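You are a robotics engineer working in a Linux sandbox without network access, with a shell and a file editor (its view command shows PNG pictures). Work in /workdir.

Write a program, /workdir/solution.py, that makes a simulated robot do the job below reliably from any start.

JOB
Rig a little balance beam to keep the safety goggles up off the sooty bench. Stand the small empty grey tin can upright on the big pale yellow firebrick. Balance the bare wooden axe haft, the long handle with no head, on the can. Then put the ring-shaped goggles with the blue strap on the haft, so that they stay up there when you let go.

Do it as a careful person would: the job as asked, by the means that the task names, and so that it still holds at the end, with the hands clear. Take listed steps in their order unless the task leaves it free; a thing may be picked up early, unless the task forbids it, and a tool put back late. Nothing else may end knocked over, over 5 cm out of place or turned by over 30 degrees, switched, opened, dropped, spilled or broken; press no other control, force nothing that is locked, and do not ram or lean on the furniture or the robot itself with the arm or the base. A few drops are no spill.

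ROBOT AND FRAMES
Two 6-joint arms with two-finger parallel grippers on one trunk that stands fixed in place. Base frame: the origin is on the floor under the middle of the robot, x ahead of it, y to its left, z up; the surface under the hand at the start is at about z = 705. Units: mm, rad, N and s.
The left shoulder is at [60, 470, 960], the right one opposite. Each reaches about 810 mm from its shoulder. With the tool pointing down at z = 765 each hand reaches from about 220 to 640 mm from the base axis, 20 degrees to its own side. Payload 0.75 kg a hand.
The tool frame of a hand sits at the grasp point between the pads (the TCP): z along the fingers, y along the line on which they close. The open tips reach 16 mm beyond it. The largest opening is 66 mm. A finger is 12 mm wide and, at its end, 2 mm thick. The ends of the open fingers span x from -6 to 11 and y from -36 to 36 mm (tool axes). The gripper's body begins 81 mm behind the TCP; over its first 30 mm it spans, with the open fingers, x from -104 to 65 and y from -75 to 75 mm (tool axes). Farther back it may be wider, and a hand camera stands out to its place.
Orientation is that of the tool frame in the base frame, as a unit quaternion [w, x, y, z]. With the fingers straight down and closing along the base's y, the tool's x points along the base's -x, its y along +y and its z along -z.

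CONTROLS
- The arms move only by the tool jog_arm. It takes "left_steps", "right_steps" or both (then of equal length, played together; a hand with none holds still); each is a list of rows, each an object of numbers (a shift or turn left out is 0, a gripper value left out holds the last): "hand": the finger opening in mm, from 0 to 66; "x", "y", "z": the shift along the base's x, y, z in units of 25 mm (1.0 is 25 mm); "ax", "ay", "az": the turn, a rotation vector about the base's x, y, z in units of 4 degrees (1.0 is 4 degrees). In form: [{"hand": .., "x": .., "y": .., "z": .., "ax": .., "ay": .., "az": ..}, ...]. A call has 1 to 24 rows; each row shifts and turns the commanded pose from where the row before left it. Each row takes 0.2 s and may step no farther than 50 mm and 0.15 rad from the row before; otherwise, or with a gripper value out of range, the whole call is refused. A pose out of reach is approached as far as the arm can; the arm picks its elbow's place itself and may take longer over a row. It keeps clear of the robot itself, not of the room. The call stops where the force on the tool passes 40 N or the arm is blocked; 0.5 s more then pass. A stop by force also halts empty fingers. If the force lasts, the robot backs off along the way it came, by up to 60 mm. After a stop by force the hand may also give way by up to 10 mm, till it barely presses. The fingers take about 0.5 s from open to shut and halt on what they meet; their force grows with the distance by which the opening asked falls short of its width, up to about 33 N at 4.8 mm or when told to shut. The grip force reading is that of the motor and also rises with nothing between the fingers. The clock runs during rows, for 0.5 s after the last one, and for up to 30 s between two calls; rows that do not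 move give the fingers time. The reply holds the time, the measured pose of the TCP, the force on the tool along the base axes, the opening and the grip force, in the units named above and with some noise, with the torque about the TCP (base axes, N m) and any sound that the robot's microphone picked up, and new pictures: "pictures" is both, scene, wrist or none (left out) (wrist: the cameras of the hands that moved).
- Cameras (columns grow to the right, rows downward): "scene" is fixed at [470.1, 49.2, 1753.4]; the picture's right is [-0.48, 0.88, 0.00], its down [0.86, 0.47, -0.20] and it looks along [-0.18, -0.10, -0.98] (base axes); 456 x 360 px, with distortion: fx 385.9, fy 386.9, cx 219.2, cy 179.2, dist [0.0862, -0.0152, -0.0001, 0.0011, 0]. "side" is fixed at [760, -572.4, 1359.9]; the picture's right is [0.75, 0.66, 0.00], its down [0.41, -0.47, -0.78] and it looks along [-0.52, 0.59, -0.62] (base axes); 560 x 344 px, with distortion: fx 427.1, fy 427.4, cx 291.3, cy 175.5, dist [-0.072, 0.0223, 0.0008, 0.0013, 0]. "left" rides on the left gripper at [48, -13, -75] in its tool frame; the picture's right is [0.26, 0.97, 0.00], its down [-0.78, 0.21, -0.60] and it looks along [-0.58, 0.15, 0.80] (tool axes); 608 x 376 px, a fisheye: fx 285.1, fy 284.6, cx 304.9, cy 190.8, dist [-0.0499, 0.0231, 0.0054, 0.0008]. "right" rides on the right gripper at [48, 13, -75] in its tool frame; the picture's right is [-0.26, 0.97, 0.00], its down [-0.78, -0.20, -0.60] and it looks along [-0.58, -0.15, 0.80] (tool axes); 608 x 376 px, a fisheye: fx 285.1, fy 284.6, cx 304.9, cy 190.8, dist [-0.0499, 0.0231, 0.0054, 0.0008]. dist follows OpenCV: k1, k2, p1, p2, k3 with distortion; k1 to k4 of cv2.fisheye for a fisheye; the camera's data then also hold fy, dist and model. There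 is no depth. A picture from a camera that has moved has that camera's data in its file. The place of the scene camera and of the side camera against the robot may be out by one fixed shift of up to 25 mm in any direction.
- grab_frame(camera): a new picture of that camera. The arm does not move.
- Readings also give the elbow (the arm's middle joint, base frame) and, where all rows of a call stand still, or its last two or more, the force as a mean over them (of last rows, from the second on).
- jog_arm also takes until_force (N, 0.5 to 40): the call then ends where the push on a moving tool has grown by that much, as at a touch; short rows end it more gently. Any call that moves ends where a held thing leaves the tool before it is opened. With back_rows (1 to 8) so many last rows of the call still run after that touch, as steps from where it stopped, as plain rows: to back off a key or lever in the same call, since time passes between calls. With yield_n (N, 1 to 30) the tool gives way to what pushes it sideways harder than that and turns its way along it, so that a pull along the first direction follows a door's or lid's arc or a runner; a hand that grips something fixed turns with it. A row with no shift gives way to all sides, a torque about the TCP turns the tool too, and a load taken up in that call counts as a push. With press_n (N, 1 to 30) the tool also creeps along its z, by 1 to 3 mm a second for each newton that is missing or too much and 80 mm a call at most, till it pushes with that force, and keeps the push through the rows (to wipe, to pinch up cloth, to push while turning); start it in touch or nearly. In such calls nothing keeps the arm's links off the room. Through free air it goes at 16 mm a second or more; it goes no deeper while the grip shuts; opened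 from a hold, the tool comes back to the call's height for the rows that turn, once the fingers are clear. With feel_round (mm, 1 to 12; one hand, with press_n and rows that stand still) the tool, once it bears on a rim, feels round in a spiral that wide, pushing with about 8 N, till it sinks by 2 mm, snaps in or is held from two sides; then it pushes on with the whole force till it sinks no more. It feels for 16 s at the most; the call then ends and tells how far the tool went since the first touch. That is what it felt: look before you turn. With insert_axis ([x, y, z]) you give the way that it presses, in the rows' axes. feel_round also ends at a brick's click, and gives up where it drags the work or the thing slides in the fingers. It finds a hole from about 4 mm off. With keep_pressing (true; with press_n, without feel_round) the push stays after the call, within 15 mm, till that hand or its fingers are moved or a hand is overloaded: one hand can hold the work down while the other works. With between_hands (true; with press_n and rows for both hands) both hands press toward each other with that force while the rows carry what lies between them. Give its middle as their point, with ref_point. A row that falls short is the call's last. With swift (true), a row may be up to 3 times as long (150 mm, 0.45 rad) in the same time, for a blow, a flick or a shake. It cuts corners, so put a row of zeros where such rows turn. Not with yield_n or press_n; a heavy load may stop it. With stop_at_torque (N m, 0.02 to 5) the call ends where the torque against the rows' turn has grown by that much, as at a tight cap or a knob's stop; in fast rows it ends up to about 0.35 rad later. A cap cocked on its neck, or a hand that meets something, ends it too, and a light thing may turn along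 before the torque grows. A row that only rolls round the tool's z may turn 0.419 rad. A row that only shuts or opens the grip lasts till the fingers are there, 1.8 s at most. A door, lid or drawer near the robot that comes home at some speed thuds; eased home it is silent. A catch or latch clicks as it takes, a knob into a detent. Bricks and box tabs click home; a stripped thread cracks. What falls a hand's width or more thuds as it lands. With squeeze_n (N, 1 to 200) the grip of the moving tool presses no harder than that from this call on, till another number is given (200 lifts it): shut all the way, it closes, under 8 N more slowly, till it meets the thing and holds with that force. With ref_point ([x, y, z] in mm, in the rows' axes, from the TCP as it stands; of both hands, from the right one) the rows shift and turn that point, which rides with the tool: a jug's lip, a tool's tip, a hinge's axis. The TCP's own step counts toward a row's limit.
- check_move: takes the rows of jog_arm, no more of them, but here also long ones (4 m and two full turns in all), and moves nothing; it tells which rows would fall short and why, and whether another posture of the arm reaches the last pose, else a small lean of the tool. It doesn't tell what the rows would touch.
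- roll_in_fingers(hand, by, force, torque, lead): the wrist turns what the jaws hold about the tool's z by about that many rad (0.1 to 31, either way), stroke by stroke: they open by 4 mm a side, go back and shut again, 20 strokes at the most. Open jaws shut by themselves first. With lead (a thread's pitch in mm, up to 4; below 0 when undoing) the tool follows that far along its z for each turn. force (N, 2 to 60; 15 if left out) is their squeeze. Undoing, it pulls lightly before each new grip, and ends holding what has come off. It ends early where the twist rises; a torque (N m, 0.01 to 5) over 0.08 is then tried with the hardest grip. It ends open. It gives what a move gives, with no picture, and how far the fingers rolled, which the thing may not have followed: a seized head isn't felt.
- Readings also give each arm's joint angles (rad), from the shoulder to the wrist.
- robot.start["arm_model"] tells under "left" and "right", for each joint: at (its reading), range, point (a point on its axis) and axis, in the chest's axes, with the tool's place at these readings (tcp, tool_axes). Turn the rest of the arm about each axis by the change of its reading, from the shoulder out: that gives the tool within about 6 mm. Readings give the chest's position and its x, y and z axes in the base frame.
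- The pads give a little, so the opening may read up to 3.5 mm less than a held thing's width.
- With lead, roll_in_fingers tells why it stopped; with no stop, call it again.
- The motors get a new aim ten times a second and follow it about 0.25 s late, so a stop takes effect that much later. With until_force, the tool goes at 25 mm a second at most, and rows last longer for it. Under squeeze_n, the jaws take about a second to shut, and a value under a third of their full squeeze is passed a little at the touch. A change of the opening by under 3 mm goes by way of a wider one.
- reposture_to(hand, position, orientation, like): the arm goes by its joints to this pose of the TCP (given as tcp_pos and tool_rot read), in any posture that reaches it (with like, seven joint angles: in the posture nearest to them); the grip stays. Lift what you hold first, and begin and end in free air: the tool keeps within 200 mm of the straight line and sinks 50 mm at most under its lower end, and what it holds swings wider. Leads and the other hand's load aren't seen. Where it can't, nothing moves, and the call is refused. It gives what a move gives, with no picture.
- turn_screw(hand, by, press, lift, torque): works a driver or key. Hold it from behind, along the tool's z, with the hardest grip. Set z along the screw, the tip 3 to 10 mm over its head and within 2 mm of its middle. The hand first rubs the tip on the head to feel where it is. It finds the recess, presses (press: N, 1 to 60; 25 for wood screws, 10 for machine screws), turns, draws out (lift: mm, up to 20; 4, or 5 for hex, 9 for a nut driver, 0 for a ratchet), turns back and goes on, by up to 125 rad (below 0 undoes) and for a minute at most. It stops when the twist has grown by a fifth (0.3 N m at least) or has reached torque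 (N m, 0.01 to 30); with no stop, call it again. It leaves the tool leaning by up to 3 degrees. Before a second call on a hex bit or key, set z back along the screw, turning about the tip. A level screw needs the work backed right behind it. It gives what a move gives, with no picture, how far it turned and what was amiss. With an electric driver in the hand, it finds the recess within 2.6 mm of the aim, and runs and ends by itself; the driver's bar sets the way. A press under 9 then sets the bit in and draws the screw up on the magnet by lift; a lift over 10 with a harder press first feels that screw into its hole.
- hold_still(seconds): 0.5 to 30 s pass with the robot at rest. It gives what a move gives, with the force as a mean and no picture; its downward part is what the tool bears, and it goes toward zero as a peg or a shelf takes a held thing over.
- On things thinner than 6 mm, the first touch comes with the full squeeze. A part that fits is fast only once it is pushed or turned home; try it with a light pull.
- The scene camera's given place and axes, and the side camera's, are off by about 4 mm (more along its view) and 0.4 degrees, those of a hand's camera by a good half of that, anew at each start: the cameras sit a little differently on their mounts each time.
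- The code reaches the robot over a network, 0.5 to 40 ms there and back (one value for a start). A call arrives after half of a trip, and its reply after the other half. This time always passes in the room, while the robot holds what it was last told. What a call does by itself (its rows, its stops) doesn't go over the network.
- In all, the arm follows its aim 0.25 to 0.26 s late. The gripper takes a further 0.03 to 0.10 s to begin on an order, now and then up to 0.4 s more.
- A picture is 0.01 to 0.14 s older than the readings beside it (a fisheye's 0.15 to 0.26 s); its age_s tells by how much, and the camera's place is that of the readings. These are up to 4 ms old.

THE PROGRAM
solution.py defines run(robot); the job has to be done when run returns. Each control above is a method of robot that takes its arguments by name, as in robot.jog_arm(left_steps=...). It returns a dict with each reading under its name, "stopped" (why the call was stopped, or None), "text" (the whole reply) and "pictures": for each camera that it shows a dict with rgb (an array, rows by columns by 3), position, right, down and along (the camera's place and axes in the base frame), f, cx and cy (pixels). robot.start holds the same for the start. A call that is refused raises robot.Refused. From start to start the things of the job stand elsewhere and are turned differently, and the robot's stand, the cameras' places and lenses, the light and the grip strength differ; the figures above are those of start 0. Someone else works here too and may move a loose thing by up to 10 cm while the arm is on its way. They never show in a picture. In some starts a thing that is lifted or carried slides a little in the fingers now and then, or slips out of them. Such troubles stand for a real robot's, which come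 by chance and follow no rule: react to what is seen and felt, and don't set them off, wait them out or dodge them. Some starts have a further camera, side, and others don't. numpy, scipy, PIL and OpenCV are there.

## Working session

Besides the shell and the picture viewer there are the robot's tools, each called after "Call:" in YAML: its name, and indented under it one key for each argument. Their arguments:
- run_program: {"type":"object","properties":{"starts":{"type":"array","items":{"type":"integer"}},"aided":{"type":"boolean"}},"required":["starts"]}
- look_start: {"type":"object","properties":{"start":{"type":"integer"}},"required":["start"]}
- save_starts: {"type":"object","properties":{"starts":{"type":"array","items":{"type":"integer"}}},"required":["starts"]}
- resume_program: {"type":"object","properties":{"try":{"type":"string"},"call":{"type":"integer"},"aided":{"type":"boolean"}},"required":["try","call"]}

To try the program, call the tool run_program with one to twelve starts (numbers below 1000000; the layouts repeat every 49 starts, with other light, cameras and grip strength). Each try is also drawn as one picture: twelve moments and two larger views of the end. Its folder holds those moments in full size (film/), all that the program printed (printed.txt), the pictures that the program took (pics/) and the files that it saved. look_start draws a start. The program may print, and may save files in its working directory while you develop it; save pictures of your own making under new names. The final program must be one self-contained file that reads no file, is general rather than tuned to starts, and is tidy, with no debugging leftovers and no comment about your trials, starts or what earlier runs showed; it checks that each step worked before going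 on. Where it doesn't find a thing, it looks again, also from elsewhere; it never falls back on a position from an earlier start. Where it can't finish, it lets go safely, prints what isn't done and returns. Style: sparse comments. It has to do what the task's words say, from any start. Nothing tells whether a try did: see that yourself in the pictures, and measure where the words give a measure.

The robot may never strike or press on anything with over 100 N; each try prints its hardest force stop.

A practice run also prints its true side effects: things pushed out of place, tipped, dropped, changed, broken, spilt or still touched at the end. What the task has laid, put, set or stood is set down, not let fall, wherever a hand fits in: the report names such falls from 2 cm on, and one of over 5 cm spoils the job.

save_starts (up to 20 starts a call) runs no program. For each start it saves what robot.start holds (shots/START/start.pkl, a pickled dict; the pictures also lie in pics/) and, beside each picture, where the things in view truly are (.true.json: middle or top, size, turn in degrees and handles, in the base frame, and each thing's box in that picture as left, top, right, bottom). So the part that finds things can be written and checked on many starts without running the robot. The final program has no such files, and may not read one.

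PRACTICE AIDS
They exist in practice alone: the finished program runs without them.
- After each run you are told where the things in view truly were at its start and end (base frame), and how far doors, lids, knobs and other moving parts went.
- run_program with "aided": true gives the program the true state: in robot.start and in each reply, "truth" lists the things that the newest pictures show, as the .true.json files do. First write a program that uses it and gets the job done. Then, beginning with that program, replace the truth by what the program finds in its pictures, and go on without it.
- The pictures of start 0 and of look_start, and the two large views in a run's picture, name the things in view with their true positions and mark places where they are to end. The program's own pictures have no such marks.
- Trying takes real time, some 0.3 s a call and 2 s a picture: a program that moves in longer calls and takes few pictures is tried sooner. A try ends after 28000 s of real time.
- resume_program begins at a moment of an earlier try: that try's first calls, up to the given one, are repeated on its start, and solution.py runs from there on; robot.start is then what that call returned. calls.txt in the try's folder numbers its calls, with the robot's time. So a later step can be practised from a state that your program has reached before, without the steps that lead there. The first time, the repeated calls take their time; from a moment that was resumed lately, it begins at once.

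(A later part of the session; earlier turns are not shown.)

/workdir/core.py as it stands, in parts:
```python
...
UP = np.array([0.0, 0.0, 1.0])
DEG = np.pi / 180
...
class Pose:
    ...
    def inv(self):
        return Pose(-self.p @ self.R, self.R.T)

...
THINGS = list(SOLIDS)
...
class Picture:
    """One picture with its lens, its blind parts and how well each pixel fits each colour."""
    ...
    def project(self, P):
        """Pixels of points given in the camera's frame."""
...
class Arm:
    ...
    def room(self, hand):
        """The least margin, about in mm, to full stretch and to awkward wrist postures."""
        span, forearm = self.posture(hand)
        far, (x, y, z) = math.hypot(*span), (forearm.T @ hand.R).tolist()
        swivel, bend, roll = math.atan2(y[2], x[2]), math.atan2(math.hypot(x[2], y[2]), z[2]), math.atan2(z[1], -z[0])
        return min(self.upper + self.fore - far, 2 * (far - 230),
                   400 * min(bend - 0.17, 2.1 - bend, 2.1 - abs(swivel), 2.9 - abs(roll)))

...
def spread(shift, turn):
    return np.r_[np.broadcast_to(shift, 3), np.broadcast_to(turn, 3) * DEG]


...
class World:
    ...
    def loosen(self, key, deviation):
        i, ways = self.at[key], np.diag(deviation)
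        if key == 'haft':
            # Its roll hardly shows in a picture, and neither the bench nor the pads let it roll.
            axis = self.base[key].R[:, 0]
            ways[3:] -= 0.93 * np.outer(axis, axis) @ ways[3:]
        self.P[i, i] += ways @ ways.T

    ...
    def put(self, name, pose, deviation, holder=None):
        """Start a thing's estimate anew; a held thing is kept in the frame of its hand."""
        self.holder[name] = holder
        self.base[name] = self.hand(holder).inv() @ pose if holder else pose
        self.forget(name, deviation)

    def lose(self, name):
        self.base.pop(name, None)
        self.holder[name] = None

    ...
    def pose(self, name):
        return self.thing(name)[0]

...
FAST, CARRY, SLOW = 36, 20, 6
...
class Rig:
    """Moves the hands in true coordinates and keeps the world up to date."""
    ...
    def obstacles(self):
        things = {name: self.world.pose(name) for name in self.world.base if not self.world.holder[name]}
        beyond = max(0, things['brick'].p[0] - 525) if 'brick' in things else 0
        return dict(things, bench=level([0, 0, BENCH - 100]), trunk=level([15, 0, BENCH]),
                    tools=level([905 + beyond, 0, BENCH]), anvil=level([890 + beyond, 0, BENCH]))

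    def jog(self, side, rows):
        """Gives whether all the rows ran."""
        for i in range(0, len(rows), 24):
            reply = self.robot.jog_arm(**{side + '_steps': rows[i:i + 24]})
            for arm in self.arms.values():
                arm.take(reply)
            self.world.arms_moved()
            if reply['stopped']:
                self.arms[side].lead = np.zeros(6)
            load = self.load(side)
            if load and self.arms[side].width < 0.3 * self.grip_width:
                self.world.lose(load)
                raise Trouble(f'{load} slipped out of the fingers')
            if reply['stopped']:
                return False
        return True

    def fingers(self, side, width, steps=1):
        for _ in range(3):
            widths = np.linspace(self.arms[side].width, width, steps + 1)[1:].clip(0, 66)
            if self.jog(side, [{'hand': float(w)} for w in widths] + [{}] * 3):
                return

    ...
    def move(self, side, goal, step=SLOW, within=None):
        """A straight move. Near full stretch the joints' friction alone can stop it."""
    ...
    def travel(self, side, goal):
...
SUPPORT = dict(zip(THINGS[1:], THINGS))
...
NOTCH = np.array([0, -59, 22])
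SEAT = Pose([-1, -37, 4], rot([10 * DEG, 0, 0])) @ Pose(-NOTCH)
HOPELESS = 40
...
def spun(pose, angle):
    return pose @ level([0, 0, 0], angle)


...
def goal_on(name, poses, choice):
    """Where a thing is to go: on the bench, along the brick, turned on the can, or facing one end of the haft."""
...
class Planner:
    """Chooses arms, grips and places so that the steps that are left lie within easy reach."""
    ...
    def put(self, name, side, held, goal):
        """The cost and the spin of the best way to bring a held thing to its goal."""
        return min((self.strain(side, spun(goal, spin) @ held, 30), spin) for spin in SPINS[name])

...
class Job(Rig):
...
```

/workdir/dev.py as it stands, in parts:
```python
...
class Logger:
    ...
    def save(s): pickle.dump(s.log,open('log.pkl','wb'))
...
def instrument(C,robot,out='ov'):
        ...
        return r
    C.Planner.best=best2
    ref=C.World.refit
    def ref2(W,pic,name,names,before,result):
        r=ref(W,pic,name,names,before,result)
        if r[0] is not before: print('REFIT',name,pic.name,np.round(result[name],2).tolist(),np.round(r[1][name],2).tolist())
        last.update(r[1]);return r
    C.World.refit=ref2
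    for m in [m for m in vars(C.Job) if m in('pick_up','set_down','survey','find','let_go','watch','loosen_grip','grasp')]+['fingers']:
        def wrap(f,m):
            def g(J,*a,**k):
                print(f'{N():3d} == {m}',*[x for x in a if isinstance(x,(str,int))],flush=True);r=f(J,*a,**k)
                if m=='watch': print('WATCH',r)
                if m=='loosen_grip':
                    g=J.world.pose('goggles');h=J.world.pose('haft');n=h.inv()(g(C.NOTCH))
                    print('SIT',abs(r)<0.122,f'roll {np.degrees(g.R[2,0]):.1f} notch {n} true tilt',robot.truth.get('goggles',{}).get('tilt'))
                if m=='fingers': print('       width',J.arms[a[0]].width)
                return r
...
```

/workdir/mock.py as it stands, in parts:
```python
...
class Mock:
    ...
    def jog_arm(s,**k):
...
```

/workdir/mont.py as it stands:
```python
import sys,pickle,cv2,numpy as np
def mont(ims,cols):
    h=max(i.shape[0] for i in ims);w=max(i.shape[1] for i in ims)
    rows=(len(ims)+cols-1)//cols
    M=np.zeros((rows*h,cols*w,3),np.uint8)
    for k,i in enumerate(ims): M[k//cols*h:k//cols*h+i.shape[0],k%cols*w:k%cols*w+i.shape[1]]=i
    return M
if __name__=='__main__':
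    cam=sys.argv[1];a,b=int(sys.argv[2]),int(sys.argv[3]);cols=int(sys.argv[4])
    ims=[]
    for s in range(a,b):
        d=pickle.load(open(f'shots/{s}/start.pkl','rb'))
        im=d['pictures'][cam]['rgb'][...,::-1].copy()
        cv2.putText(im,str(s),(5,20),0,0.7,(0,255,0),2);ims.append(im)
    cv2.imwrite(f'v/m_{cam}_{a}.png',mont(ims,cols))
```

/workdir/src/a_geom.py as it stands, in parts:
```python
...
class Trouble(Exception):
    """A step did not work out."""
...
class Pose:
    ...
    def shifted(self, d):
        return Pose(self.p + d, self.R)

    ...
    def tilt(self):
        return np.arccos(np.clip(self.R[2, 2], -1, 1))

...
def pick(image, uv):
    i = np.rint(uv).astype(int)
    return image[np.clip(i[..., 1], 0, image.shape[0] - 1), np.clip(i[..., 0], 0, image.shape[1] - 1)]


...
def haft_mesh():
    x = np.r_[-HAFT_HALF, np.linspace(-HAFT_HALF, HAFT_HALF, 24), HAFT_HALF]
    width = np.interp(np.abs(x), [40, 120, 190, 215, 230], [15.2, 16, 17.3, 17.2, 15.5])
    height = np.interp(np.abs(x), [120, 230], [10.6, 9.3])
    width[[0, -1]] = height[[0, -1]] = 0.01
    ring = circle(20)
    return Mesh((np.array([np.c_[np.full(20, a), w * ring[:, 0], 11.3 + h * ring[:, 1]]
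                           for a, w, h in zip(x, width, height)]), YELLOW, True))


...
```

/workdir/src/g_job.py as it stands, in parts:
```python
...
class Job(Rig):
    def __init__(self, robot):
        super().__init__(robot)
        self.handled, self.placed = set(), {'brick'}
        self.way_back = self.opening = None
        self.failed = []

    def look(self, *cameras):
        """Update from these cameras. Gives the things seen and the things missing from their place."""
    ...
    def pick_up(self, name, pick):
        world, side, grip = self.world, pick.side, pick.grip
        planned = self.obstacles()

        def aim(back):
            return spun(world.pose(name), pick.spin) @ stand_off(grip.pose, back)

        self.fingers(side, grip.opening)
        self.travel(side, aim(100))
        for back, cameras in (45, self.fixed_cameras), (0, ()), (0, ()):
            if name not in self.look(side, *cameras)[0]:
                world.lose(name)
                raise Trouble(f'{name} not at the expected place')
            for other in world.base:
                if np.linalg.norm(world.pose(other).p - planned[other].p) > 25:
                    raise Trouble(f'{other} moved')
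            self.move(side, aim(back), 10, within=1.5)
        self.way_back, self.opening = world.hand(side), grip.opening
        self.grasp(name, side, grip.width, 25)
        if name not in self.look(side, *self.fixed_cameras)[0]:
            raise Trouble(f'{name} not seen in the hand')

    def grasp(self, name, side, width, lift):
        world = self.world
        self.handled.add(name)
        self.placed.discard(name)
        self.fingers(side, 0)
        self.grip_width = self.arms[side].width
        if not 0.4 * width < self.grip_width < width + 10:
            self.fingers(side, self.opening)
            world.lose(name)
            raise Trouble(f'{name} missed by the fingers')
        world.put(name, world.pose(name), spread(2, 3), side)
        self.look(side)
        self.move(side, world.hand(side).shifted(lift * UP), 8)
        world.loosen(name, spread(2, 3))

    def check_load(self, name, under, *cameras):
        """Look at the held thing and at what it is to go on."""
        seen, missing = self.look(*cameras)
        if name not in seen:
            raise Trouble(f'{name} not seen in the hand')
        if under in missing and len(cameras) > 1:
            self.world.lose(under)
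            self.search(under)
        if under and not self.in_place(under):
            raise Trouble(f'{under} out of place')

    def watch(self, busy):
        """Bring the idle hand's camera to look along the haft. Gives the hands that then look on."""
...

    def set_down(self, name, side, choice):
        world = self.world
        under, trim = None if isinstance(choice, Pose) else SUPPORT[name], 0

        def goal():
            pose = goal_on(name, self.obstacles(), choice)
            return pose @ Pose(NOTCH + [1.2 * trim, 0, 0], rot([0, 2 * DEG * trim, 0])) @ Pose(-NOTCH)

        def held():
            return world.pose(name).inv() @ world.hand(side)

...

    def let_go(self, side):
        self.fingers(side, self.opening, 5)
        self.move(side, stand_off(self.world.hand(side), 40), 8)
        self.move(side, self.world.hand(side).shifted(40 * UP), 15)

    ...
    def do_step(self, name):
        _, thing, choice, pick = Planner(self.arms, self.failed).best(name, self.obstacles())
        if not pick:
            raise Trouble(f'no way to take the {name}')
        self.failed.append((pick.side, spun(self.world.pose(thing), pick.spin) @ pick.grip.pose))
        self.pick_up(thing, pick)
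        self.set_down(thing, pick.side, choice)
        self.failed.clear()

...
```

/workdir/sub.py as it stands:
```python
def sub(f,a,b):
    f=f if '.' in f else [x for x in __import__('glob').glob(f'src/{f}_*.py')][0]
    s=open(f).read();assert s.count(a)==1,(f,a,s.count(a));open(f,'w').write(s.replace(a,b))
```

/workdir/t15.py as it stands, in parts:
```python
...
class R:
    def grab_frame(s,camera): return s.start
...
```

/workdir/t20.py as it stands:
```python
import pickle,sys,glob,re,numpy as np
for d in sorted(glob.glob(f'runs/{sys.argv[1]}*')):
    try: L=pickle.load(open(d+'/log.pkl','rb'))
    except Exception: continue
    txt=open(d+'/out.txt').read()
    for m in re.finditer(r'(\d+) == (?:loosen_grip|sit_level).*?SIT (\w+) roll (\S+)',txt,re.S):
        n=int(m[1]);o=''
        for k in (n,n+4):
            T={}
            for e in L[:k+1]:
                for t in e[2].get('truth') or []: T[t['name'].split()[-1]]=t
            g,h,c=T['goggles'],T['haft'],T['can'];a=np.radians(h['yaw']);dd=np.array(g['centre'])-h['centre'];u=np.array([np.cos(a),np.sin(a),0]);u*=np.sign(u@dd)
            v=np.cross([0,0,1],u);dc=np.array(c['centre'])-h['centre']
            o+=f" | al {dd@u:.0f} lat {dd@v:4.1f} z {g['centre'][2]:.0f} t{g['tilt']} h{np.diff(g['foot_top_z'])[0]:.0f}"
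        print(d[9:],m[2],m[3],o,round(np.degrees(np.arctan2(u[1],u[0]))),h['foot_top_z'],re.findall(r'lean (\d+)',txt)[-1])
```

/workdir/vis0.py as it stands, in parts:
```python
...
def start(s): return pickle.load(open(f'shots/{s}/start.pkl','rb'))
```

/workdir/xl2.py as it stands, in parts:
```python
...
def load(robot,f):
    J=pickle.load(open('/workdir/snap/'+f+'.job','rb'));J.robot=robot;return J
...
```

```bash
cd /workdir; cat > e2.py <<'E'
from sub import sub
sub('f',"SEAT = Pose([-1, -37, 4], rot","SEAT = Pose([-2, -37, 5.5], rot")
sub('a',"height = np.interp(np.abs(x), [120, 230], [10.6, 9.3])","height = np.interp(np.abs(x), [40, 190, 215, 230], [10.5, 11.5, 11.3, 9.5])")
s=open('src/g_job.py').read()
a=s.index("    def set_down(self");b=s.index("    def let_go(self")
s=s[:a]+'''    def held(self, side):
        """The hand's pose in the frame of what it holds."""
        return self.world.pose(self.load(side)).inv() @ self.world.hand(side)

    def carry(self, name, side, choice):
        """Bring the load over its place. Gives a function for that place as it is then known."""
        def goal():
            return spun(goal_on(name, self.obstacles(), choice), spin)

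        for _ in range(3):
            spin = Planner(self.arms).put(name, side, self.held(side), goal_on(name, self.obstacles(), choice))[1]
            above = goal().shifted(35 * UP) @ self.held(side)
            if self.arms[side].room(above) < 10:
                raise Trouble(f'place for the {name} out of reach')
            self.travel(side, above)
            self.world.loosen(name, spread(2, 2))
            self.check_load(name, side, *self.fixed_cameras)
            if np.linalg.norm((goal().shifted(35 * UP) @ self.held(side)).p - above.p) < 25:
                break
        return goal

    def lower(self, name, side, goal, cameras):
        """Bring the load down to its place. Gives the load's pose in the frame of that place."""
        for height in 13, 7, 0:
            self.move(side, goal().shifted(height * UP) @ self.held(side), SLOW if height else 3, within=height and 1.5)
            if not height and self.under == 'haft':
                self.world.loosen('haft', spread([1, 1, 0], [0, 0, 1]))
            self.check_load(name, *cameras)
        return goal().inv() @ self.world.pose(name)

    def set_down(self, name, side, goal):
        for _ in range(5):
            if np.linalg.norm(self.lower(name, side, goal, [side]).p) < 8:
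                break
        self.world.put(name, goal(), spread([4, 4, 0.3], 3 if name == 'goggles' else [0.15, 0.15, 3]))
        self.let_go(side)
        self.look(side)

    def seat_goggles(self, side, goal):
        """Set the goggles on the haft; if they roll to one side, take them up again and aim to the other."""
        world, cameras, trim = self.world, self.watch(side), np.zeros(3)
        self.check_load('goggles', *cameras, *self.fixed_cameras)
        for tries_left in range(5, -1, -1):
            miss = self.lower('goggles', side, lambda: goal() @ Pose(trim), cameras)(NOTCH) - NOTCH
            if tries_left > 2 and abs(miss[0]) > 1.6:
                continue
            grip = self.held(side)
            roll = self.ease_grip(side, cameras)
            if abs(roll) < 6 * DEG or not tries_left:
                break
            trim[0] += 1.3 * np.sign(roll)
            hand = world.pose('goggles') @ grip
            if self.arms[side].room(hand) < 25 or hand.R[2, 2] > -0.55:
                hand = Pose(hand.p, world.hand(side).R)
            self.move(side, hand, 4, within=2.5)
            self.grasp('goggles', side, self.grip_width, 14)
            self.check_load('goggles', *cameras)
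        self.let_go(side)
        self.look(*cameras)

    def ease_grip(self, side, cameras):
        """Let the goggles sink onto the haft within the open fingers. Gives how far they roll."""
        world = self.world
        world.put('goggles', world.pose('goggles'), spread(2, 5))
        self.jog(side, [{'hand': 0}] + [{}] * 5, squeeze_n=3)
        self.jog(side, [{'hand': min(self.arms[side].width + 3.2, 56)}] + [{}] * 3)
        self.jog(side, [{'hand': 56}, {}, {}], squeeze_n=200)
        for _ in range(2):
            world.loosen('goggles', spread(1, 3))
            seen = self.look(*cameras)[0]
        if 'goggles' not in seen or world.pose('goggles').tilt() > 30 * DEG:
            world.lose('goggles')
            raise Trouble('goggles off the haft')
        return world.pose('goggles').R[2, 0]

'''+s[b:]
open('src/g_job.py','w').write(s)
sub('g','''    def check_load(self, name, under, *cameras):
        """Look at the held thing and at what it is to go on."""
        seen, missing = self.look(*cameras)
''','''    def check_load(self, name, *cameras):
        """Look at the held thing and at what it is to go on."""
        (seen, missing), under = self.look(*cameras), self.under
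''')
sub('g',"self.way_back = self.opening = None","self.origin = self.way_back = self.opening = self.under = None")
sub('g',"self.way_back, self.opening = world.hand(side), grip.opening","self.origin, self.opening = world.pose(name), grip.opening")
sub('g',"""        world.put(name, world.pose(name), spread(2, 3), side)
""","""        world.put(name, world.pose(name), spread(2, 3), side)
        self.way_back = self.origin @ self.held(side)
""")
sub('g',"""        self.pick_up(thing, pick)
        self.set_down(thing, pick.side, choice)
""","""        self.under = None if isinstance(choice, Pose) else SUPPORT[thing]
        self.pick_up(thing, pick)
        goal = self.carry(thing, pick.side, choice)
        if self.under == 'haft':
            self.seat_goggles(pick.side, goal)
        else:
            self.set_down(thing, pick.side, goal)
        if self.under:
            self.placed.add(thing)
""")
sub('e',"def jog(self, side, rows):","def jog(self, side, rows, **options):")
sub('e',"rows[i:i + 24]})","rows[i:i + 24]}, **options)")
s=open('dev.py').read().replace("'loosen_grip'","'ease_grip'").replace("'set_down',","'set_down','carry','seat_goggles',").replace("abs(r)<0.122","abs(r)<0.105");open('dev.py','w').write(s)
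s=open('t20.py').read().replace("loosen_grip|","ease_grip|loosen_grip|").replace("n+4","n+6");open('t20.py','w').write(s)
E
python3 e2.py; sh build.sh; for s in 9 25; do grep -E -B3 'slipped' runs/019_start$s/out.txt | grep -E '^ *[0-9]+ [lr] n|==' | cut -c1-110; done; cat mock.py | head -60
```

```text
121 == set_down haft left
122 l n73 to [519  12 944] miss [ 147.3 -237.1  115.2] [  -0.3    0.4 -165.9] F[1 0 3] w0.2 play[ 2 18  7  4  
158 == set_down haft left
159 l n74 to [519  11 945] miss [ 147.6 -237.6   50.4] [   0.3   -1.2 -166.1] F[ 2 -4  6] w0.2 play[ 3 17  5  
 96 == set_down haft left
 97 l n30 to [512  77 945] miss [162.9 171.5  29.1] [ 0.7  0.5 32.8] F[ 6 -8  6] w0.1 play[ 4 20  3  3  3  3]
132 == set_down haft left
133 l n29 to [512  77 945] miss [45.4 54.2 -9.5] [ 0.4  0.7 10.1] F[ 19 -18   1] w0.0 play[ 3 23 10  3  2  5]
import sys,time,traceback
import core
from core import *
from vis0 import truth,start
key={'brick':'firebrick','can':'can','haft':'haft','goggles':'goggles'}
class Mock:
    class Refused(Exception): pass
    def __init__(s,n):
        s.start=dict(start(n),pictures={});s.arms={k:Arm(k,s.start) for k in SIDES};s.state=dict(s.start);s.rows=0;s.w=3;s.room=99
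        s.cmd={k:a.read for k,a in s.arms.items()}
    def jog_arm(s,**k):
        (n,rows),=k.items();side=n[:-6];A=s.arms[side];assert len(rows)<=24
        for r in rows:
            t=np.array([r.get(c,0) for c in('x','y','z','ax','ay','az')])*np.repeat([25,4*DEG],3)
            assert np.linalg.norm(t[:3])<=50 and np.linalg.norm(t[3:])<=.15
            s.cmd[side]=s.cmd[side].nudged(t);A.q,miss=A.solve(s.cmd[side],A.q);s.rows+=1
            if miss>3: print('  out of reach',miss)
            if np.any(A.q<A.limits[:,0]) or np.any(A.q>A.limits[:,1]): print('  limit',side,A.q.round(2))
            if 'hand' in r: s.state[side+'_grip_width']=max(r['hand'],s.w)
        p=A.chain(A.q)[0];x,y,z,w=Rotation.from_matrix(p.R).as_quat();q=np.zeros(7);q[A.JOINTS]=A.q
        s.state.update({side+'_tcp_pos':p.p,side+'_tool_rot':[w,x,y,z],side+'_joint angles':q,'stopped':None})
        return dict(s.state)
Arm.PLAY=Arm.PLAY*1e-3
def one(n):
    R=Mock(n);T=truth(n);out=[]
    def look(J,*c): return set(THINGS),set()
    def find(J,name): J.world.lose(name);t=T[key[name]];J.world.put(name,level([*t['centre'][:2],BENCH],t['yaw']*DEG),spread(1,1))
    Job.look,Job.find=look,find
    def pu(J,name,pick): R.w=pick.grip.width;out.append(f'|{name[0]} {pick.side[0]} l{np.degrees(np.arccos(-pick.grip.pose.R[2,2])):.0f} o{pick.grip.opening}');return PU(J,name,pick)
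    Job.pick_up=pu
    def ro(J,side,a,b):
        r=RO(J,side,a,b);out.append(f'{r[0]:.0f}/{len(r[1])}' if r[0]<0 else f'{len(r[1])}');return r
    Rig.route=ro
    def wa(J,busy):
        r=WA(J,busy);h=J.world.hand(r[0]);out.append(f'W{len(r)} {np.linalg.norm((h.p-J.world.pose("haft").p)[:2]):.0f}');return r
    Job.watch=wa
    t=time.time();core.run(R);print(n,*out,f'rows {R.rows} {time.time()-t:.0f}s',flush=True)
PU,RO,WA=Job.pick_up,Rig.route,Job.watch
if __name__=='__main__':
    for s in (range(int(sys.argv[1]),int(sys.argv[2])) if len(sys.argv)==3 else map(int,sys.argv[1].split(','))): one(s)
```

```bash
cd /workdir; cat > dropper.py <<'E'
import sys; sys.path.insert(0,'/workdir')
import traceback,numpy as np
import core, dev
class Stop(BaseException): pass
def make(choose,halt=True,count=4,span=(0.15,0.9)):
  def run(robot):
    sys.stdout=open('out.txt','w')
    robot=dev.Logger(robot);dev.instrument(core,robot)
    seed=int(abs(robot.start['left_tcp_pos'][0])*10+abs(robot.start['right_tcp_pos'][1])*1000);rng=np.random.default_rng(seed)
    what=choose(rng);st=dict(left=count,armed=False)
    carry,jog=core.Job.carry,core.Rig.jog
    def carry2(J,name,side,choice):
        st['armed']=name==what and st['left']>0
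        try: return carry(J,name,side,choice)
        finally: st['armed']=False
    def jog2(J,side,rows,**k):
        if st['armed'] and len(rows)>10:
            st['armed']=False;st['left']-=1;j=max(1,int(len(rows)*rng.uniform(*span))-2);w=min(66,J.arms[side].width+12)
            rows=rows[:j]+[dict(r,hand=w) for r in rows[j:j+2]]
            for i in range(0,len(rows),24): r=robot.jog_arm(**{side+'_steps':rows[i:i+24]})
            p=r[side+'_tcp_pos'];robot.hold_still(seconds=3);robot.grab_frame(camera='scene');robot.grab_frame(camera='side')
            T=robot.truth;print('DROP',len(robot.log)-1,what,np.int32(p),*[f"{n[0]}{np.int32(T[n]['centre'])}t{T[n]['tilt']}" for n in core.THINGS[1:] if n==what or T[n]['centre'][2]>800 or T[n]['tilt']>20])
            bad=any(T[n]['tilt']>45 and n!='haft' or T[n]['centre'][2]<700 for n in core.THINGS[1:])
            if halt and bad: robot.jog_arm(**{side+'_steps':[{'hand':0},{}]});raise Stop
            return jog(J,side,[{'hand':0},{},{}])
        return jog(J,side,rows,**k)
    core.Job.carry,core.Rig.jog=carry2,jog2
    if halt:
        step=core.Job.do_step
        def step2(J,name):
            if not st['left'] or core.THINGS.index(name)>core.THINGS.index(what): raise Stop
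            return step(J,name)
        core.Job.do_step=step2
    try: core.run(robot)
    except Stop: pass
    except Exception: print(traceback.format_exc())
    finally:
        robot.save();sys.stdout.close();sys.stdout=sys.__stdout__;print(''.join(l for l in open('out.txt') if l.startswith(('Not','DROP','Trace')) or l.startswith('Trouble') and 'slipped' not in l)[-700:])
  return run
E
cat > solution.py <<'E'
import sys; sys.path.insert(0,'/workdir')
import dropper
run=dropper.make(lambda r:'can',count=5)
E
export OMP_NUM_THREADS=1 OPENBLAS_NUM_THREADS=1; sed -i 's/def jog_arm(s,\*\*k):/def jog_arm(s,squeeze_n=None,**k):/' mock.py; timeout 500 python3 mock.py 0 2 2>&1 | tail -8
```

```text
0 2 2 |c r l25 o42 2 3 2 |g l l0 o66 2 4 2 |h l l40 o56 3 3 2 |g l l30 o66 2 5 2 2 W2 180 2 2 rows 718 16s
1 2 2 |c r l30 o42 2 3 2 |h r l30 o56 2 4 2 |g l l45 o66 2 4 2 2 W2 180 2 2 rows 551 10s
```

Call:
run_program:
  starts: [31,32,33,34,35]
  aided: true

```text
start 31: the program ran to its end; ended at 56 s after 49 calls; force stops 0; side effects: water can tipped; picture: runs/024_start31/film.png
truly, at the start (base frame, mm): tin water can middle [422.0, -245.0, 765.0], turned 6.0 degrees; yellow firebrick middle [460.0, -46.0, 737.0], turned 107.0 degrees; hickory axe haft middle [308.0, 300.0, 716.0], turned 93.0 degrees; safety goggles middle [501.0, 237.0, 742.0], turned -177.0 degrees; ball-pein hammer middle [650.0, -267.0, 717.0], turned 90.0 degrees
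truly, at the end (base frame, mm): tin water can middle [364.0, -179.0, 750.0], turned 170.0 degrees; yellow firebrick middle [460.0, -46.0, 737.0], turned 107.0 degrees; hickory axe haft middle [308.0, 300.0, 716.0], turned 93.0 degrees; safety goggles middle [501.0, 237.0, 742.0], turned -177.0 degrees; ball-pein hammer middle [650.0, -267.0, 717.0], turned 90.0 degrees; centre punch middle [635.0, 50.0, 711.0], turned 0.0 degrees; round hot punch middle [680.0, 15.0, 714.0], turned 0.0 degrees; bottom fuller middle [750.0, -200.0, 749.0], turned -90.0 degrees; vice jaw middle [202.0, 740.0, 775.0], slid to 0.0 (shut 0.0, open 80.0); cross-pein hammer middle [665.0, 340.0, 721.0], turned -90.0 degrees; outside callipers middle [428.0, 668.0, 709.0], turned 90.0 degrees; calliper leg middle [450.0, 636.0, 707.0], turned to 0.0 degrees (shut 0.0, open 60.0); lid middle [755.0, -310.0, 781.0], turned -90.0 degrees
truly, parts that move: vice jaw slides from 0 (shut) to 80 (open) mm: 0 at the start, 0 to 0 on the way, 0 at the end; calliper leg turns from 0 (shut) to 60 (open) degrees: 0 at the start, 0 to 0 on the way, 0 at the end
DROP 48 can [402 -78 902] c[ 364 -179  750]t90

start 32: the program ran to its end; ended at 196 s after 149 calls; force stops 0; side effects: none; picture: runs/024_start32/film.png
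truly, at the start (base frame, mm): tin water can middle [505.0, -348.0, 765.0], turned 152.0 degrees; yellow firebrick middle [491.0, -130.0, 737.0], turned 82.0 degrees; hickory axe haft middle [347.0, -318.0, 716.0], turned -80.0 degrees; safety goggles middle [450.0, 344.0, 742.0], turned 124.0 degrees; centre punch middle [635.0, 0.0, 711.0], turned 0.0 degrees; cross-pein hammer middle [665.0, 290.0, 721.0], turned -90.0 degrees; round hot punch middle [680.0, -35.0, 714.0], turned 0.0 degrees; ball-pein hammer middle [650.0, -317.0, 717.0], turned 90.0 degrees
truly, at the end (base frame, mm): tin water can middle [494.0, -102.0, 829.0], turned -120.0 degrees; yellow firebrick middle [491.0, -130.0, 737.0], turned 82.0 degrees; hickory axe haft middle [347.0, -318.0, 716.0], turned -80.0 degrees; safety goggles middle [450.0, 344.0, 742.0], turned 124.0 degrees; vice jaw middle [202.0, 690.0, 775.0], slid to 0.0 (shut 0.0, open 80.0); outside callipers middle [428.0, 618.0, 709.0], turned 90.0 degrees; calliper leg middle [450.0, 586.0, 707.0], turned to 0.0 degrees (shut 0.0, open 60.0); beeswax tin middle [380.0, -670.0, 716.0], turned -90.0 degrees; vice screw bar middle [127.0, 690.0, 751.0], turned to 0.0 degrees (shut 0.0, open 200.0)
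truly, parts that move: vice jaw slides from 0 (shut) to 80 (open) mm: 0 at the start, 0 to 0 on the way, 0 at the end; calliper leg turns from 0 (shut) to 60 (open) degrees: 0 at the start, 0 to 0 on the way, 0 at the end; vice screw bar turns from 0 (shut) to 200 (open) degrees: 0 at the start, 0 to 0 on the way, 0 at the end; forge door turns from 0 (shut) to 100 (open) degrees: 0 at the start, 0 to 0 on the way, 0 at the end
DROP 49 can [ 482 -202  913] c[ 514 -185  829]t0
DROP 85 can [ 481 -164  908] c[ 502 -141  829]t0

start 33: the program ran to its end; ended at 201 s after 146 calls; force stops 0; side effects: none; picture: runs/024_start33/film.png
truly, at the start (base frame, mm): tin water can middle [570.0, -149.0, 765.0], turned -37.0 degrees; yellow firebrick middle [550.0, 50.0, 737.0], turned -90.0 degrees; hickory axe haft middle [398.0, -203.0, 716.0], turned -77.0 degrees; safety goggles middle [450.0, 343.0, 742.0], turned -154.0 degrees; ball-pein hammer middle [700.0, -217.0, 717.0], turned 90.0 degrees; centre punch middle [685.0, 100.0, 711.0], turned 0.0 degrees; cross-pein hammer middle [715.0, 390.0, 721.0], turned -90.0 degrees
truly, at the end (base frame, mm): tin water can middle [553.0, 53.0, 829.0], turned 30.0 degrees; yellow firebrick middle [550.0, 50.0, 737.0], turned -90.0 degrees; hickory axe haft middle [398.0, -203.0, 716.0], turned -77.0 degrees; safety goggles middle [450.0, 343.0, 742.0], turned -154.0 degrees; beeswax tin middle [430.0, -570.0, 716.0], turned -90.0 degrees; vice jaw middle [252.0, 790.0, 775.0], slid to 0.0 (shut 0.0, open 80.0)
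truly, parts that move: vice jaw slides from 0 (shut) to 80 (open) mm: 0 at the start, 0 to 0 on the way, 0 at the end; forge door turns from 0 (shut) to 100 (open) degrees: 0 at the start, 0 to 0 on the way, 0 at the end
DROP 44 can [ 538 -117  926] c[ 561 -156  765]t0
DROP 84 can [541 -11 924] c[561 -60 829]t0

start 34: the program ran to its end; ended at 67 s after 58 calls; force stops 0; side effects: water can tipped; water can was dropped, not set down; picture: runs/024_start34/film.png
truly, at the start (base frame, mm): tin water can middle [554.0, -366.0, 765.0], turned -169.0 degrees; yellow firebrick middle [503.0, -72.0, 737.0], turned -92.0 degrees; hickory axe haft middle [381.0, -257.0, 716.0], turned -86.0 degrees; safety goggles middle [543.0, 264.0, 742.0], turned -5.0 degrees; centre punch middle [685.0, 0.0, 711.0], turned 0.0 degrees
truly, at the end (base frame, mm): tin water can middle [611.0, -260.0, 750.0], turned 127.0 degrees; yellow firebrick middle [503.0, -72.0, 737.0], turned -92.0 degrees; hickory axe haft middle [381.0, -257.0, 716.0], turned -86.0 degrees; safety goggles middle [543.0, 264.0, 742.0], turned -5.0 degrees; lid middle [805.0, -361.0, 781.0], turned -90.0 degrees; ball-pein hammer middle [700.0, -317.0, 717.0], turned 90.0 degrees; bottom fuller middle [800.0, -250.0, 749.0], turned -90.0 degrees; borax tub middle [805.0, -361.0, 744.0], turned -90.0 degrees; oil tin lid middle [960.0, -385.0, 910.0], turned -90.0 degrees; forge door middle [785.0, -650.0, 887.0], turned to 0.0 degrees (shut 0.0, open 100.0); quench oil tin middle [960.0, -385.0, 800.0], turned -90.0 degrees; round hot punch middle [730.0, -35.0, 714.0], turned 0.0 degrees; vice jaw middle [252.0, 690.0, 775.0], slid to 0.0 (shut 0.0, open 80.0); centre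 punch middle [685.0, 0.0, 711.0], turned 0.0 degrees; vice screw bar middle [177.0, 690.0, 751.0], turned to 0.0 degrees (shut 0.0, open 200.0); beeswax tin middle [430.0, -670.0, 716.0], turned -90.0 degrees
truly, parts that move: vice jaw slides from 0 (shut) to 80 (open) mm: 0 at the start, 0 to 0 on the way, 0 at the end; vice screw bar turns from 0 (shut) to 200 (open) degrees: 0 at the start, 0 to 0 on the way, 0 at the end; calliper leg turns from 0 (shut) to 60 (open) degrees: 0 at the start, 0 to 0 on the way, 0 at the end; forge door turns from 0 (shut) to 100 (open) degrees: 0 at the start, 0 to 0 on the way, 0 at the end
Trouble: can moved
DROP 57 can [ 620 -350  913] c[ 611 -260  750]t90

start 35: the program ran to its end; ended at 64 s after 53 calls; force stops 0; side effects: water can tipped; water can was dropped, not set down; picture: runs/024_start35/film.png
truly, at the start (base frame, mm): tin water can middle [507.0, -370.0, 765.0], turned 6.0 degrees; yellow firebrick middle [484.0, -32.0, 737.0], turned 98.0 degrees; hickory axe haft middle [371.0, -230.0, 716.0], turned -90.0 degrees; safety goggles middle [468.0, 336.0, 742.0], turned 13.0 degrees; centre punch middle [635.0, 50.0, 711.0], turned 0.0 degrees; ball-pein hammer middle [650.0, -267.0, 717.0], turned 90.0 degrees; round hot punch middle [680.0, 15.0, 714.0], turned 0.0 degrees; cross-pein hammer middle [665.0, 340.0, 721.0], turned -90.0 degrees; lid middle [755.0, -310.0, 781.0], turned -90.0 degrees; bottom fuller middle [750.0, -200.0, 749.0], turned -90.0 degrees; beeswax tin middle [380.0, -620.0, 716.0], turned -90.0 degrees
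truly, at the end (base frame, mm): tin water can middle [511.0, -311.0, 750.0], turned -172.0 degrees; yellow firebrick middle [484.0, -32.0, 737.0], turned 98.0 degrees; hickory axe haft middle [371.0, -230.0, 716.0], turned -90.0 degrees; safety goggles middle [468.0, 336.0, 742.0], turned 13.0 degrees; ball-pein hammer middle [650.0, -267.0, 717.0], turned 90.0 degrees; centre punch middle [635.0, 50.0, 711.0], turned 0.0 degrees; round hot punch middle [680.0, 15.0, 714.0], turned 0.0 degrees; bottom fuller middle [750.0, -200.0, 749.0], turned -90.0 degrees; lid middle [755.0, -310.0, 781.0], turned -90.0 degrees; borax tub middle [755.0, -310.0, 744.0], turned -90.0 degrees; cross-pein hammer middle [665.0, 340.0, 721.0], turned -90.0 degrees; axe head forging middle [891.0, 17.0, 926.0], turned -124.0 degrees; vice jaw middle [202.0, 740.0, 775.0], slid to 0.0 (shut 0.0, open 80.0); outside callipers middle [428.0, 668.0, 709.0], turned 90.0 degrees; calliper leg middle [450.0, 636.0, 707.0], turned to 0.0 degrees (shut 0.0, open 60.0)
truly, parts that move: vice jaw slides from 0 (shut) to 80 (open) mm: 0 at the start, 0 to 0 on the way, 0 at the end; calliper leg turns from 0 (shut) to 60 (open) degrees: 0 at the start, 0 to 0 on the way, 0 at the end; forge door turns from 0 (shut) to 100 (open) degrees: 0 at the start, 0 to 0 on the way, 0 at the end
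DROP 52 can [480 -96 911] c[ 511 -311  750]t90
```

```bash
cd /workdir; python3 - <<'E'
import cv2,numpy as np,pickle
from mont import mont
ims=[]
for s in (31,34,35):
    L=pickle.load(open(f'runs/024_start{s}/log.pkl','rb'))
    for e in L[-3:-1]:
        (c,p),=e[2]['pictures'].items();t=[t for t in e[2]['truth'] if 'can' in t['name']]
        if not t: continue
        t=t[0];b=t['box'];cx,cy=(b[0]+b[2])//2,(b[1]+b[3])//2
        im=cv2.copyMakeBorder(p['rgb'][...,::-1],80,80,80,80,0)[cy:cy+160,cx:cx+160];ims.append(cv2.resize(im,None,fx=2.2,fy=2.2,interpolation=cv2.INTER_CUBIC))
    print(t)
cv2.imwrite('v/a.png',mont(ims[::2]+ims[1::2],3))
E
cat > solution.py <<'E'
import sys; sys.path.insert(0,'/workdir')
import dropper
run=dropper.make(lambda r:'goggles',count=4)
E
```

```text
Traceback (most recent call last):
  File "<stdin>", line 9, in <module>
KeyError: 'box'
```

View /workdir/v/a.png

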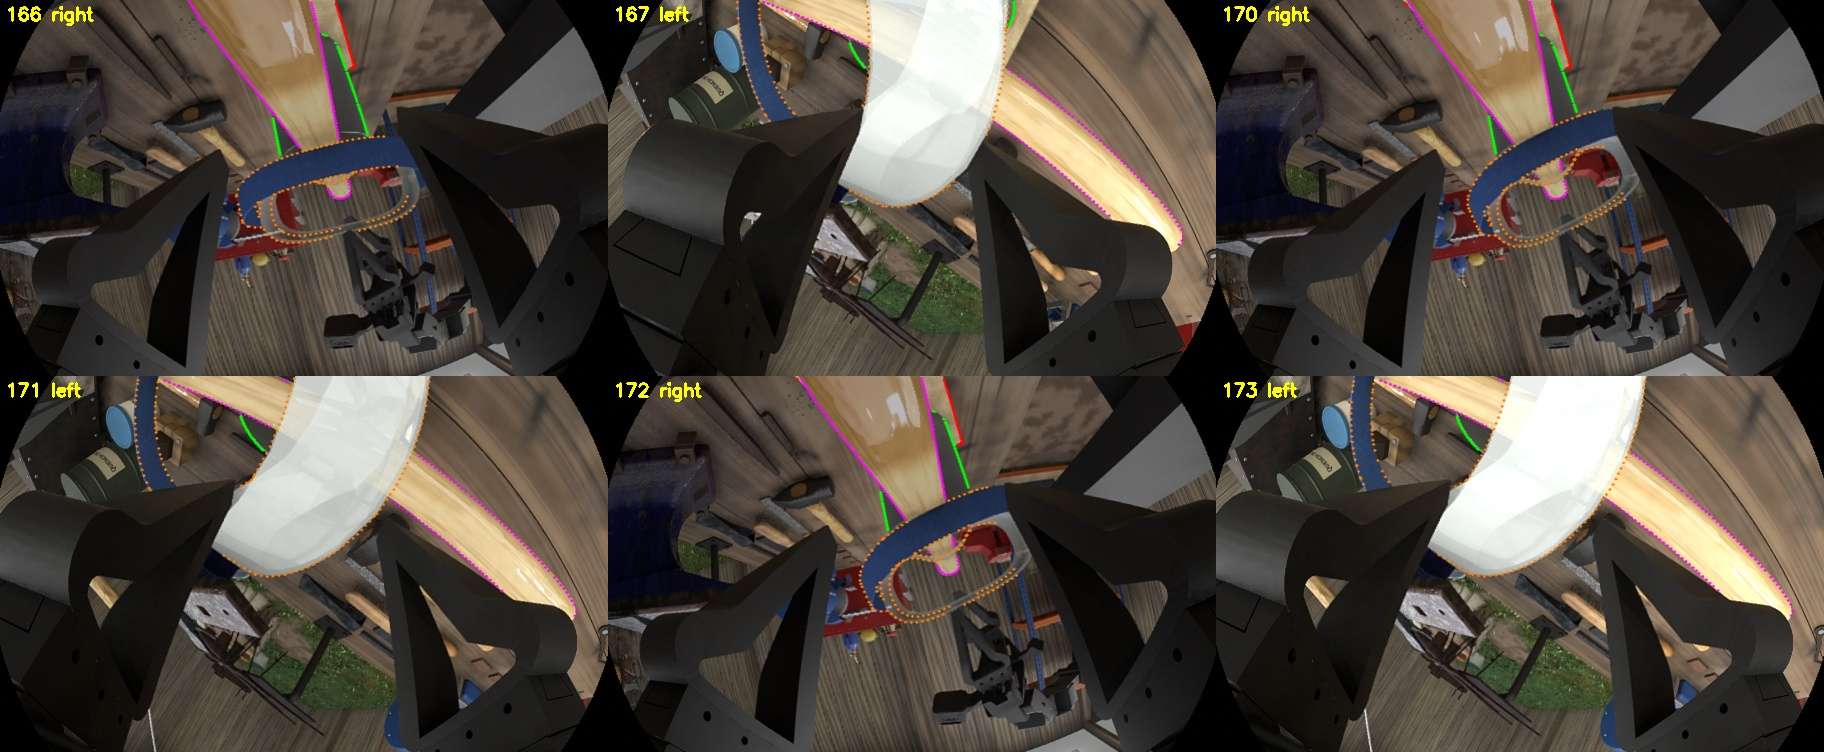

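```bash
cd /workdir; rm v/a.png; python3 - <<'E'
import cv2,numpy as np,pickle,core as C
from mont import mont
ims=[]
for s in (31,34,35):
    L=pickle.load(open(f'runs/024_start{s}/log.pkl','rb'))
    for e in L[-3:-1]:
        (c,p),=e[2]['pictures'].items();t=[t for x in L for t in x[2].get('truth') or [] if 'can' in t['name']][-1]
        P=C.Picture(c,p);cx,cy=np.int32(P.project(P.given.inv()(t['centre'])))
        im=cv2.copyMakeBorder(p['rgb'][...,::-1],100,100,100,100,0)[cy+20:cy+180,cx+20:cx+180];ims.append(cv2.resize(im,None,fx=2.2,fy=2.2,interpolation=cv2.INTER_CUBIC))
    print(t)
cv2.imwrite('v/a.png',mont(ims[::2]+ims[1::2],3))
E
```

```text
{'name': 'tin water can', 'centre': [364.0, -179.0, 750.0], 'size': [90.0, 90.0, 120.0], 'yaw': 170.0, 'tilt': 90, 'foot_top_z': [689.0, 811.0]}
{'name': 'tin water can', 'centre': [611.0, -260.0, 750.0], 'size': [90.0, 90.0, 120.0], 'yaw': 127.0, 'tilt': 90, 'foot_top_z': [699.0, 801.0]}
{'name': 'tin water can', 'centre': [511.0, -311.0, 750.0], 'size': [90.0, 90.0, 120.0], 'yaw': -172.0, 'tilt': 90, 'foot_top_z': [697.0, 803.0]}
```

Call:
run_program:
  starts: [36,37,38,39,40]
  aided: true

```text
start 36: the program ran to its end; ended at 238 s after 175 calls; force stops 0; side effects: goggles on the floor; goggles was dropped, not set down; picture: runs/025_start36/film.png
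truly, at the start (base frame, mm): tin water can middle [523.0, -188.0, 765.0], turned 68.0 degrees; yellow firebrick middle [550.0, 50.0, 737.0], turned -90.0 degrees; hickory axe haft middle [391.0, -193.0, 716.0], turned -93.0 degrees; safety goggles middle [413.0, 289.0, 742.0], turned -144.0 degrees
truly, at the end (base frame, mm): tin water can middle [554.0, 20.0, 829.0], turned 18.0 degrees; yellow firebrick middle [550.0, 50.0, 737.0], turned -90.0 degrees; hickory axe haft middle [555.0, 22.0, 899.0], turned -127.0 degrees; safety goggles middle [-790.0, 1017.0, 37.0], turned 35.0 degrees; centre punch middle [685.0, 100.0, 711.0], turned 0.0 degrees; cross-pein hammer middle [715.0, 390.0, 721.0], turned -90.0 degrees; round hot punch middle [730.0, 65.0, 714.0], turned 0.0 degrees; beeswax tin middle [430.0, -570.0, 716.0], turned -90.0 degrees; ball-pein hammer middle [700.0, -217.0, 717.0], turned 90.0 degrees; axe head forging middle [941.0, 67.0, 926.0], turned -124.0 degrees
truly, parts that move: vice jaw slides from 0 (shut) to 80 (open) mm: 0 at the start, 0 to 0 on the way, 0 at the end; forge door turns from 0 (shut) to 100 (open) degrees: 0 at the start, 0 to 0 on the way, 0 at the end; calliper leg turns from 0 (shut) to 60 (open) degrees: 0 at the start, 0 to 0 on the way, 0 at the end
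DROP 137 goggles [380 327 948] c[554  21 829]t0 h[555  22 899]t5 g[429 240 742]t1
DROP 174 goggles [ 501  155 1004] c[554  20 829]t0 h[555  22 899]t5 g[-790 1017   37]t1

start 37: the program ran to its end; ended at 241 s after 170 calls; force stops 0; side effects: goggles was dropped, not set down; picture: runs/025_start37/film.png
truly, at the start (base frame, mm): tin water can middle [465.0, -290.0, 765.0], turned -150.0 degrees; yellow firebrick middle [465.0, -43.0, 737.0], turned 93.0 degrees; hickory axe haft middle [371.0, -230.0, 716.0], turned -90.0 degrees; safety goggles middle [465.0, 242.0, 742.0], turned -116.0 degrees; ball-pein hammer middle [650.0, -267.0, 717.0], turned 90.0 degrees
truly, at the end (base frame, mm): tin water can middle [464.0, -43.0, 829.0], turned -67.0 degrees; yellow firebrick middle [465.0, -43.0, 737.0], turned 93.0 degrees; hickory axe haft middle [461.0, -44.0, 899.0], turned -113.0 degrees; safety goggles middle [636.0, 410.0, 736.0], turned 83.0 degrees; cross-pein hammer middle [665.0, 340.0, 721.0], turned -90.0 degrees; beeswax tin middle [380.0, -620.0, 716.0], turned -90.0 degrees; centre punch middle [635.0, 50.0, 711.0], turned 0.0 degrees
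truly, parts that move: vice jaw slides from 0 (shut) to 80 (open) mm: 0 at the start, 0 to 0 on the way, 0 at the end; calliper leg turns from 0 (shut) to 60 (open) degrees: 0 at the start, 0 to 0 on the way, 0 at the end; forge door turns from 0 (shut) to 100 (open) degrees: 0 at the start, 0 to 0 on the way, 0 at the end
DROP 133 goggles [ 390  257 1014] c[464 -43 829]t0 h[461 -44 899]t5 g[462 221 742]t1
DROP 169 goggles [ 394  229 1015] c[464 -43 829]t0 h[461 -44 899]t5 g[636 410 736]t171

start 38: the program ran to its end; ended at 168 s after 131 calls; force stops 0; side effects: none; picture: runs/025_start38/film.png
truly, at the start (base frame, mm): tin water can middle [561.0, -316.0, 765.0], turned -13.0 degrees; yellow firebrick middle [513.0, 15.0, 737.0], turned 93.0 degrees; hickory axe haft middle [421.0, -230.0, 716.0], turned -90.0 degrees; safety goggles middle [506.0, 279.0, 742.0], turned 126.0 degrees
truly, at the end (base frame, mm): tin water can middle [516.0, -13.0, 829.0], turned -69.0 degrees; yellow firebrick middle [513.0, 15.0, 737.0], turned 93.0 degrees; hickory axe haft middle [515.0, -15.0, 899.0], turned -128.0 degrees; safety goggles middle [331.0, 258.0, 723.0], turned -111.0 degrees; centre punch middle [685.0, 50.0, 711.0], turned 0.0 degrees; cross-pein hammer middle [715.0, 340.0, 721.0], turned -90.0 degrees; round hot punch middle [730.0, 15.0, 714.0], turned 0.0 degrees; axe head forging middle [941.0, 17.0, 926.0], turned -124.0 degrees; ball-pein hammer middle [700.0, -267.0, 717.0], turned 90.0 degrees; short sledge hammer middle [898.0, -123.0, 989.0], turned -124.0 degrees; beeswax tin middle [430.0, -620.0, 716.0], turned -90.0 degrees; bottom fuller middle [800.0, -200.0, 749.0], turned -90.0 degrees
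truly, parts that move: vice jaw slides from 0 (shut) to 80 (open) mm: 0 at the start, 0 to 0 on the way, 0 at the end; vice screw bar turns from 0 (shut) to 200 (open) degrees: 0 at the start, 0 to 0 on the way, 0 at the end; forge door turns from 0 (shut) to 100 (open) degrees: 0 at the start, 0 to 0 on the way, 0 at the end; calliper leg turns from 0 (shut) to 60 (open) degrees: 0 at the start, 0 to 0 on the way, 0 at the end
DROP 130 goggles [ 548   77 1004] c[516 -13 829]t0 h[515 -15 899]t5 g[331 258 723]t153

start 39: the program ran to its end; ended at 251 s after 175 calls; force stops 0; side effects: goggles was dropped, not set down; picture: runs/025_start39/film.png
truly, at the start (base frame, mm): tin water can middle [432.0, -169.0, 765.0], turned 14.0 degrees; yellow firebrick middle [467.0, 73.0, 737.0], turned 88.0 degrees; hickory axe haft middle [353.0, 226.0, 716.0], turned 87.0 degrees; safety goggles middle [490.0, 330.0, 742.0], turned 2.0 degrees
truly, at the end (base frame, mm): tin water can middle [468.0, 74.0, 829.0], turned 3.0 degrees; yellow firebrick middle [467.0, 73.0, 737.0], turned 88.0 degrees; hickory axe haft middle [467.0, 74.0, 899.0], turned 135.0 degrees; safety goggles middle [340.0, 185.0, 783.0], turned -162.0 degrees; cross-pein hammer middle [665.0, 390.0, 721.0], turned -90.0 degrees; centre punch middle [635.0, 100.0, 711.0], turned 0.0 degrees; round hot punch middle [680.0, 65.0, 714.0], turned 0.0 degrees; beeswax tin middle [380.0, -570.0, 716.0], turned -90.0 degrees; axe head forging middle [891.0, 67.0, 926.0], turned -124.0 degrees; wax brush middle [372.0, -666.0, 711.0], turned -5.0 degrees; ball-pein hammer middle [650.0, -217.0, 717.0], turned 90.0 degrees
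truly, parts that move: vice jaw slides from 0 (shut) to 80 (open) mm: 0 at the start, 0 to 0 on the way, 0 at the end; calliper leg turns from 0 (shut) to 60 (open) degrees: 0 at the start, 0 to 0 on the way, 0 at the end
DROP 132 goggles [495 263 948] c[468  74 829]t0 h[467  74 899]t5 g[533 314 742]t1
DROP 174 goggles [ 470  171 1017] c[468  74 829]t0 h[467  74 899]t5 g[340 185 783]t89

start 40: the program ran to its end; ended at 385 s after 271 calls; force stops 0; side effects: goggles was dropped, not set down; picture: runs/025_start40/film.png
truly, at the start (base frame, mm): tin water can middle [567.0, -293.0, 765.0], turned 171.0 degrees; yellow firebrick middle [550.0, 0.0, 737.0], turned -90.0 degrees; hickory axe haft middle [422.0, -199.0, 716.0], turned -100.0 degrees; safety goggles middle [473.0, 368.0, 742.0], turned -20.0 degrees; flux dish middle [420.0, -830.0, 721.0], turned -90.0 degrees; wax brush middle [422.0, -716.0, 711.0], turned -5.0 degrees; beeswax tin middle [430.0, -620.0, 716.0], turned -90.0 degrees; centre punch middle [685.0, 50.0, 711.0], turned 0.0 degrees
truly, at the end (base frame, mm): tin water can middle [550.0, -27.0, 829.0], turned -94.0 degrees; yellow firebrick middle [550.0, 0.0, 737.0], turned -90.0 degrees; hickory axe haft middle [552.0, -29.0, 899.0], turned -123.0 degrees; safety goggles middle [436.0, 40.0, 783.0], turned -80.0 degrees; centre punch middle [685.0, 50.0, 711.0], turned 0.0 degrees; round hot punch middle [730.0, 15.0, 714.0], turned 0.0 degrees; ball-pein hammer middle [700.0, -267.0, 717.0], turned 90.0 degrees; cross-pein hammer middle [715.0, 340.0, 721.0], turned -90.0 degrees; axe head forging middle [941.0, 17.0, 926.0], turned -124.0 degrees; bottom fuller middle [800.0, -200.0, 749.0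], turned -90.0 degrees; beeswax tin middle [430.0, -620.0, 716.0], turned -90.0 degrees
truly, parts that move: vice jaw slides from 0 (shut) to 80 (open) mm: 0 at the start, 0 to 0 on the way, 0 at the end; vice screw bar turns from 0 (shut) to 200 (open) degrees: 0 at the start, 0 to 0 on the way, 0 at the end; forge door turns from 0 (shut) to 100 (open) degrees: 0 at the start, 0 to 0 on the way, 0 at the end; calliper leg turns from 0 (shut) to 60 (open) degrees: 0 at the start, 0 to 0 on the way, 0 at the end
DROP 91 goggles [450 263 792] c[550 -27 829]t0 g[423 321 742]t1
DROP 191 goggles [ 566   19 1003] c[550 -27 829]t0 h[548 -28 899]t5 g[509 322 742]t1
DROP 231 goggles [480 241 796] c[550 -27 829]t0 h[548 -28 899]t5 g[457 303 742]t1
DROP 270 goggles [ 511   17 1005] c[550 -27 829]t0 h[552 -29 899]t5 g[436  40 783]t89
```

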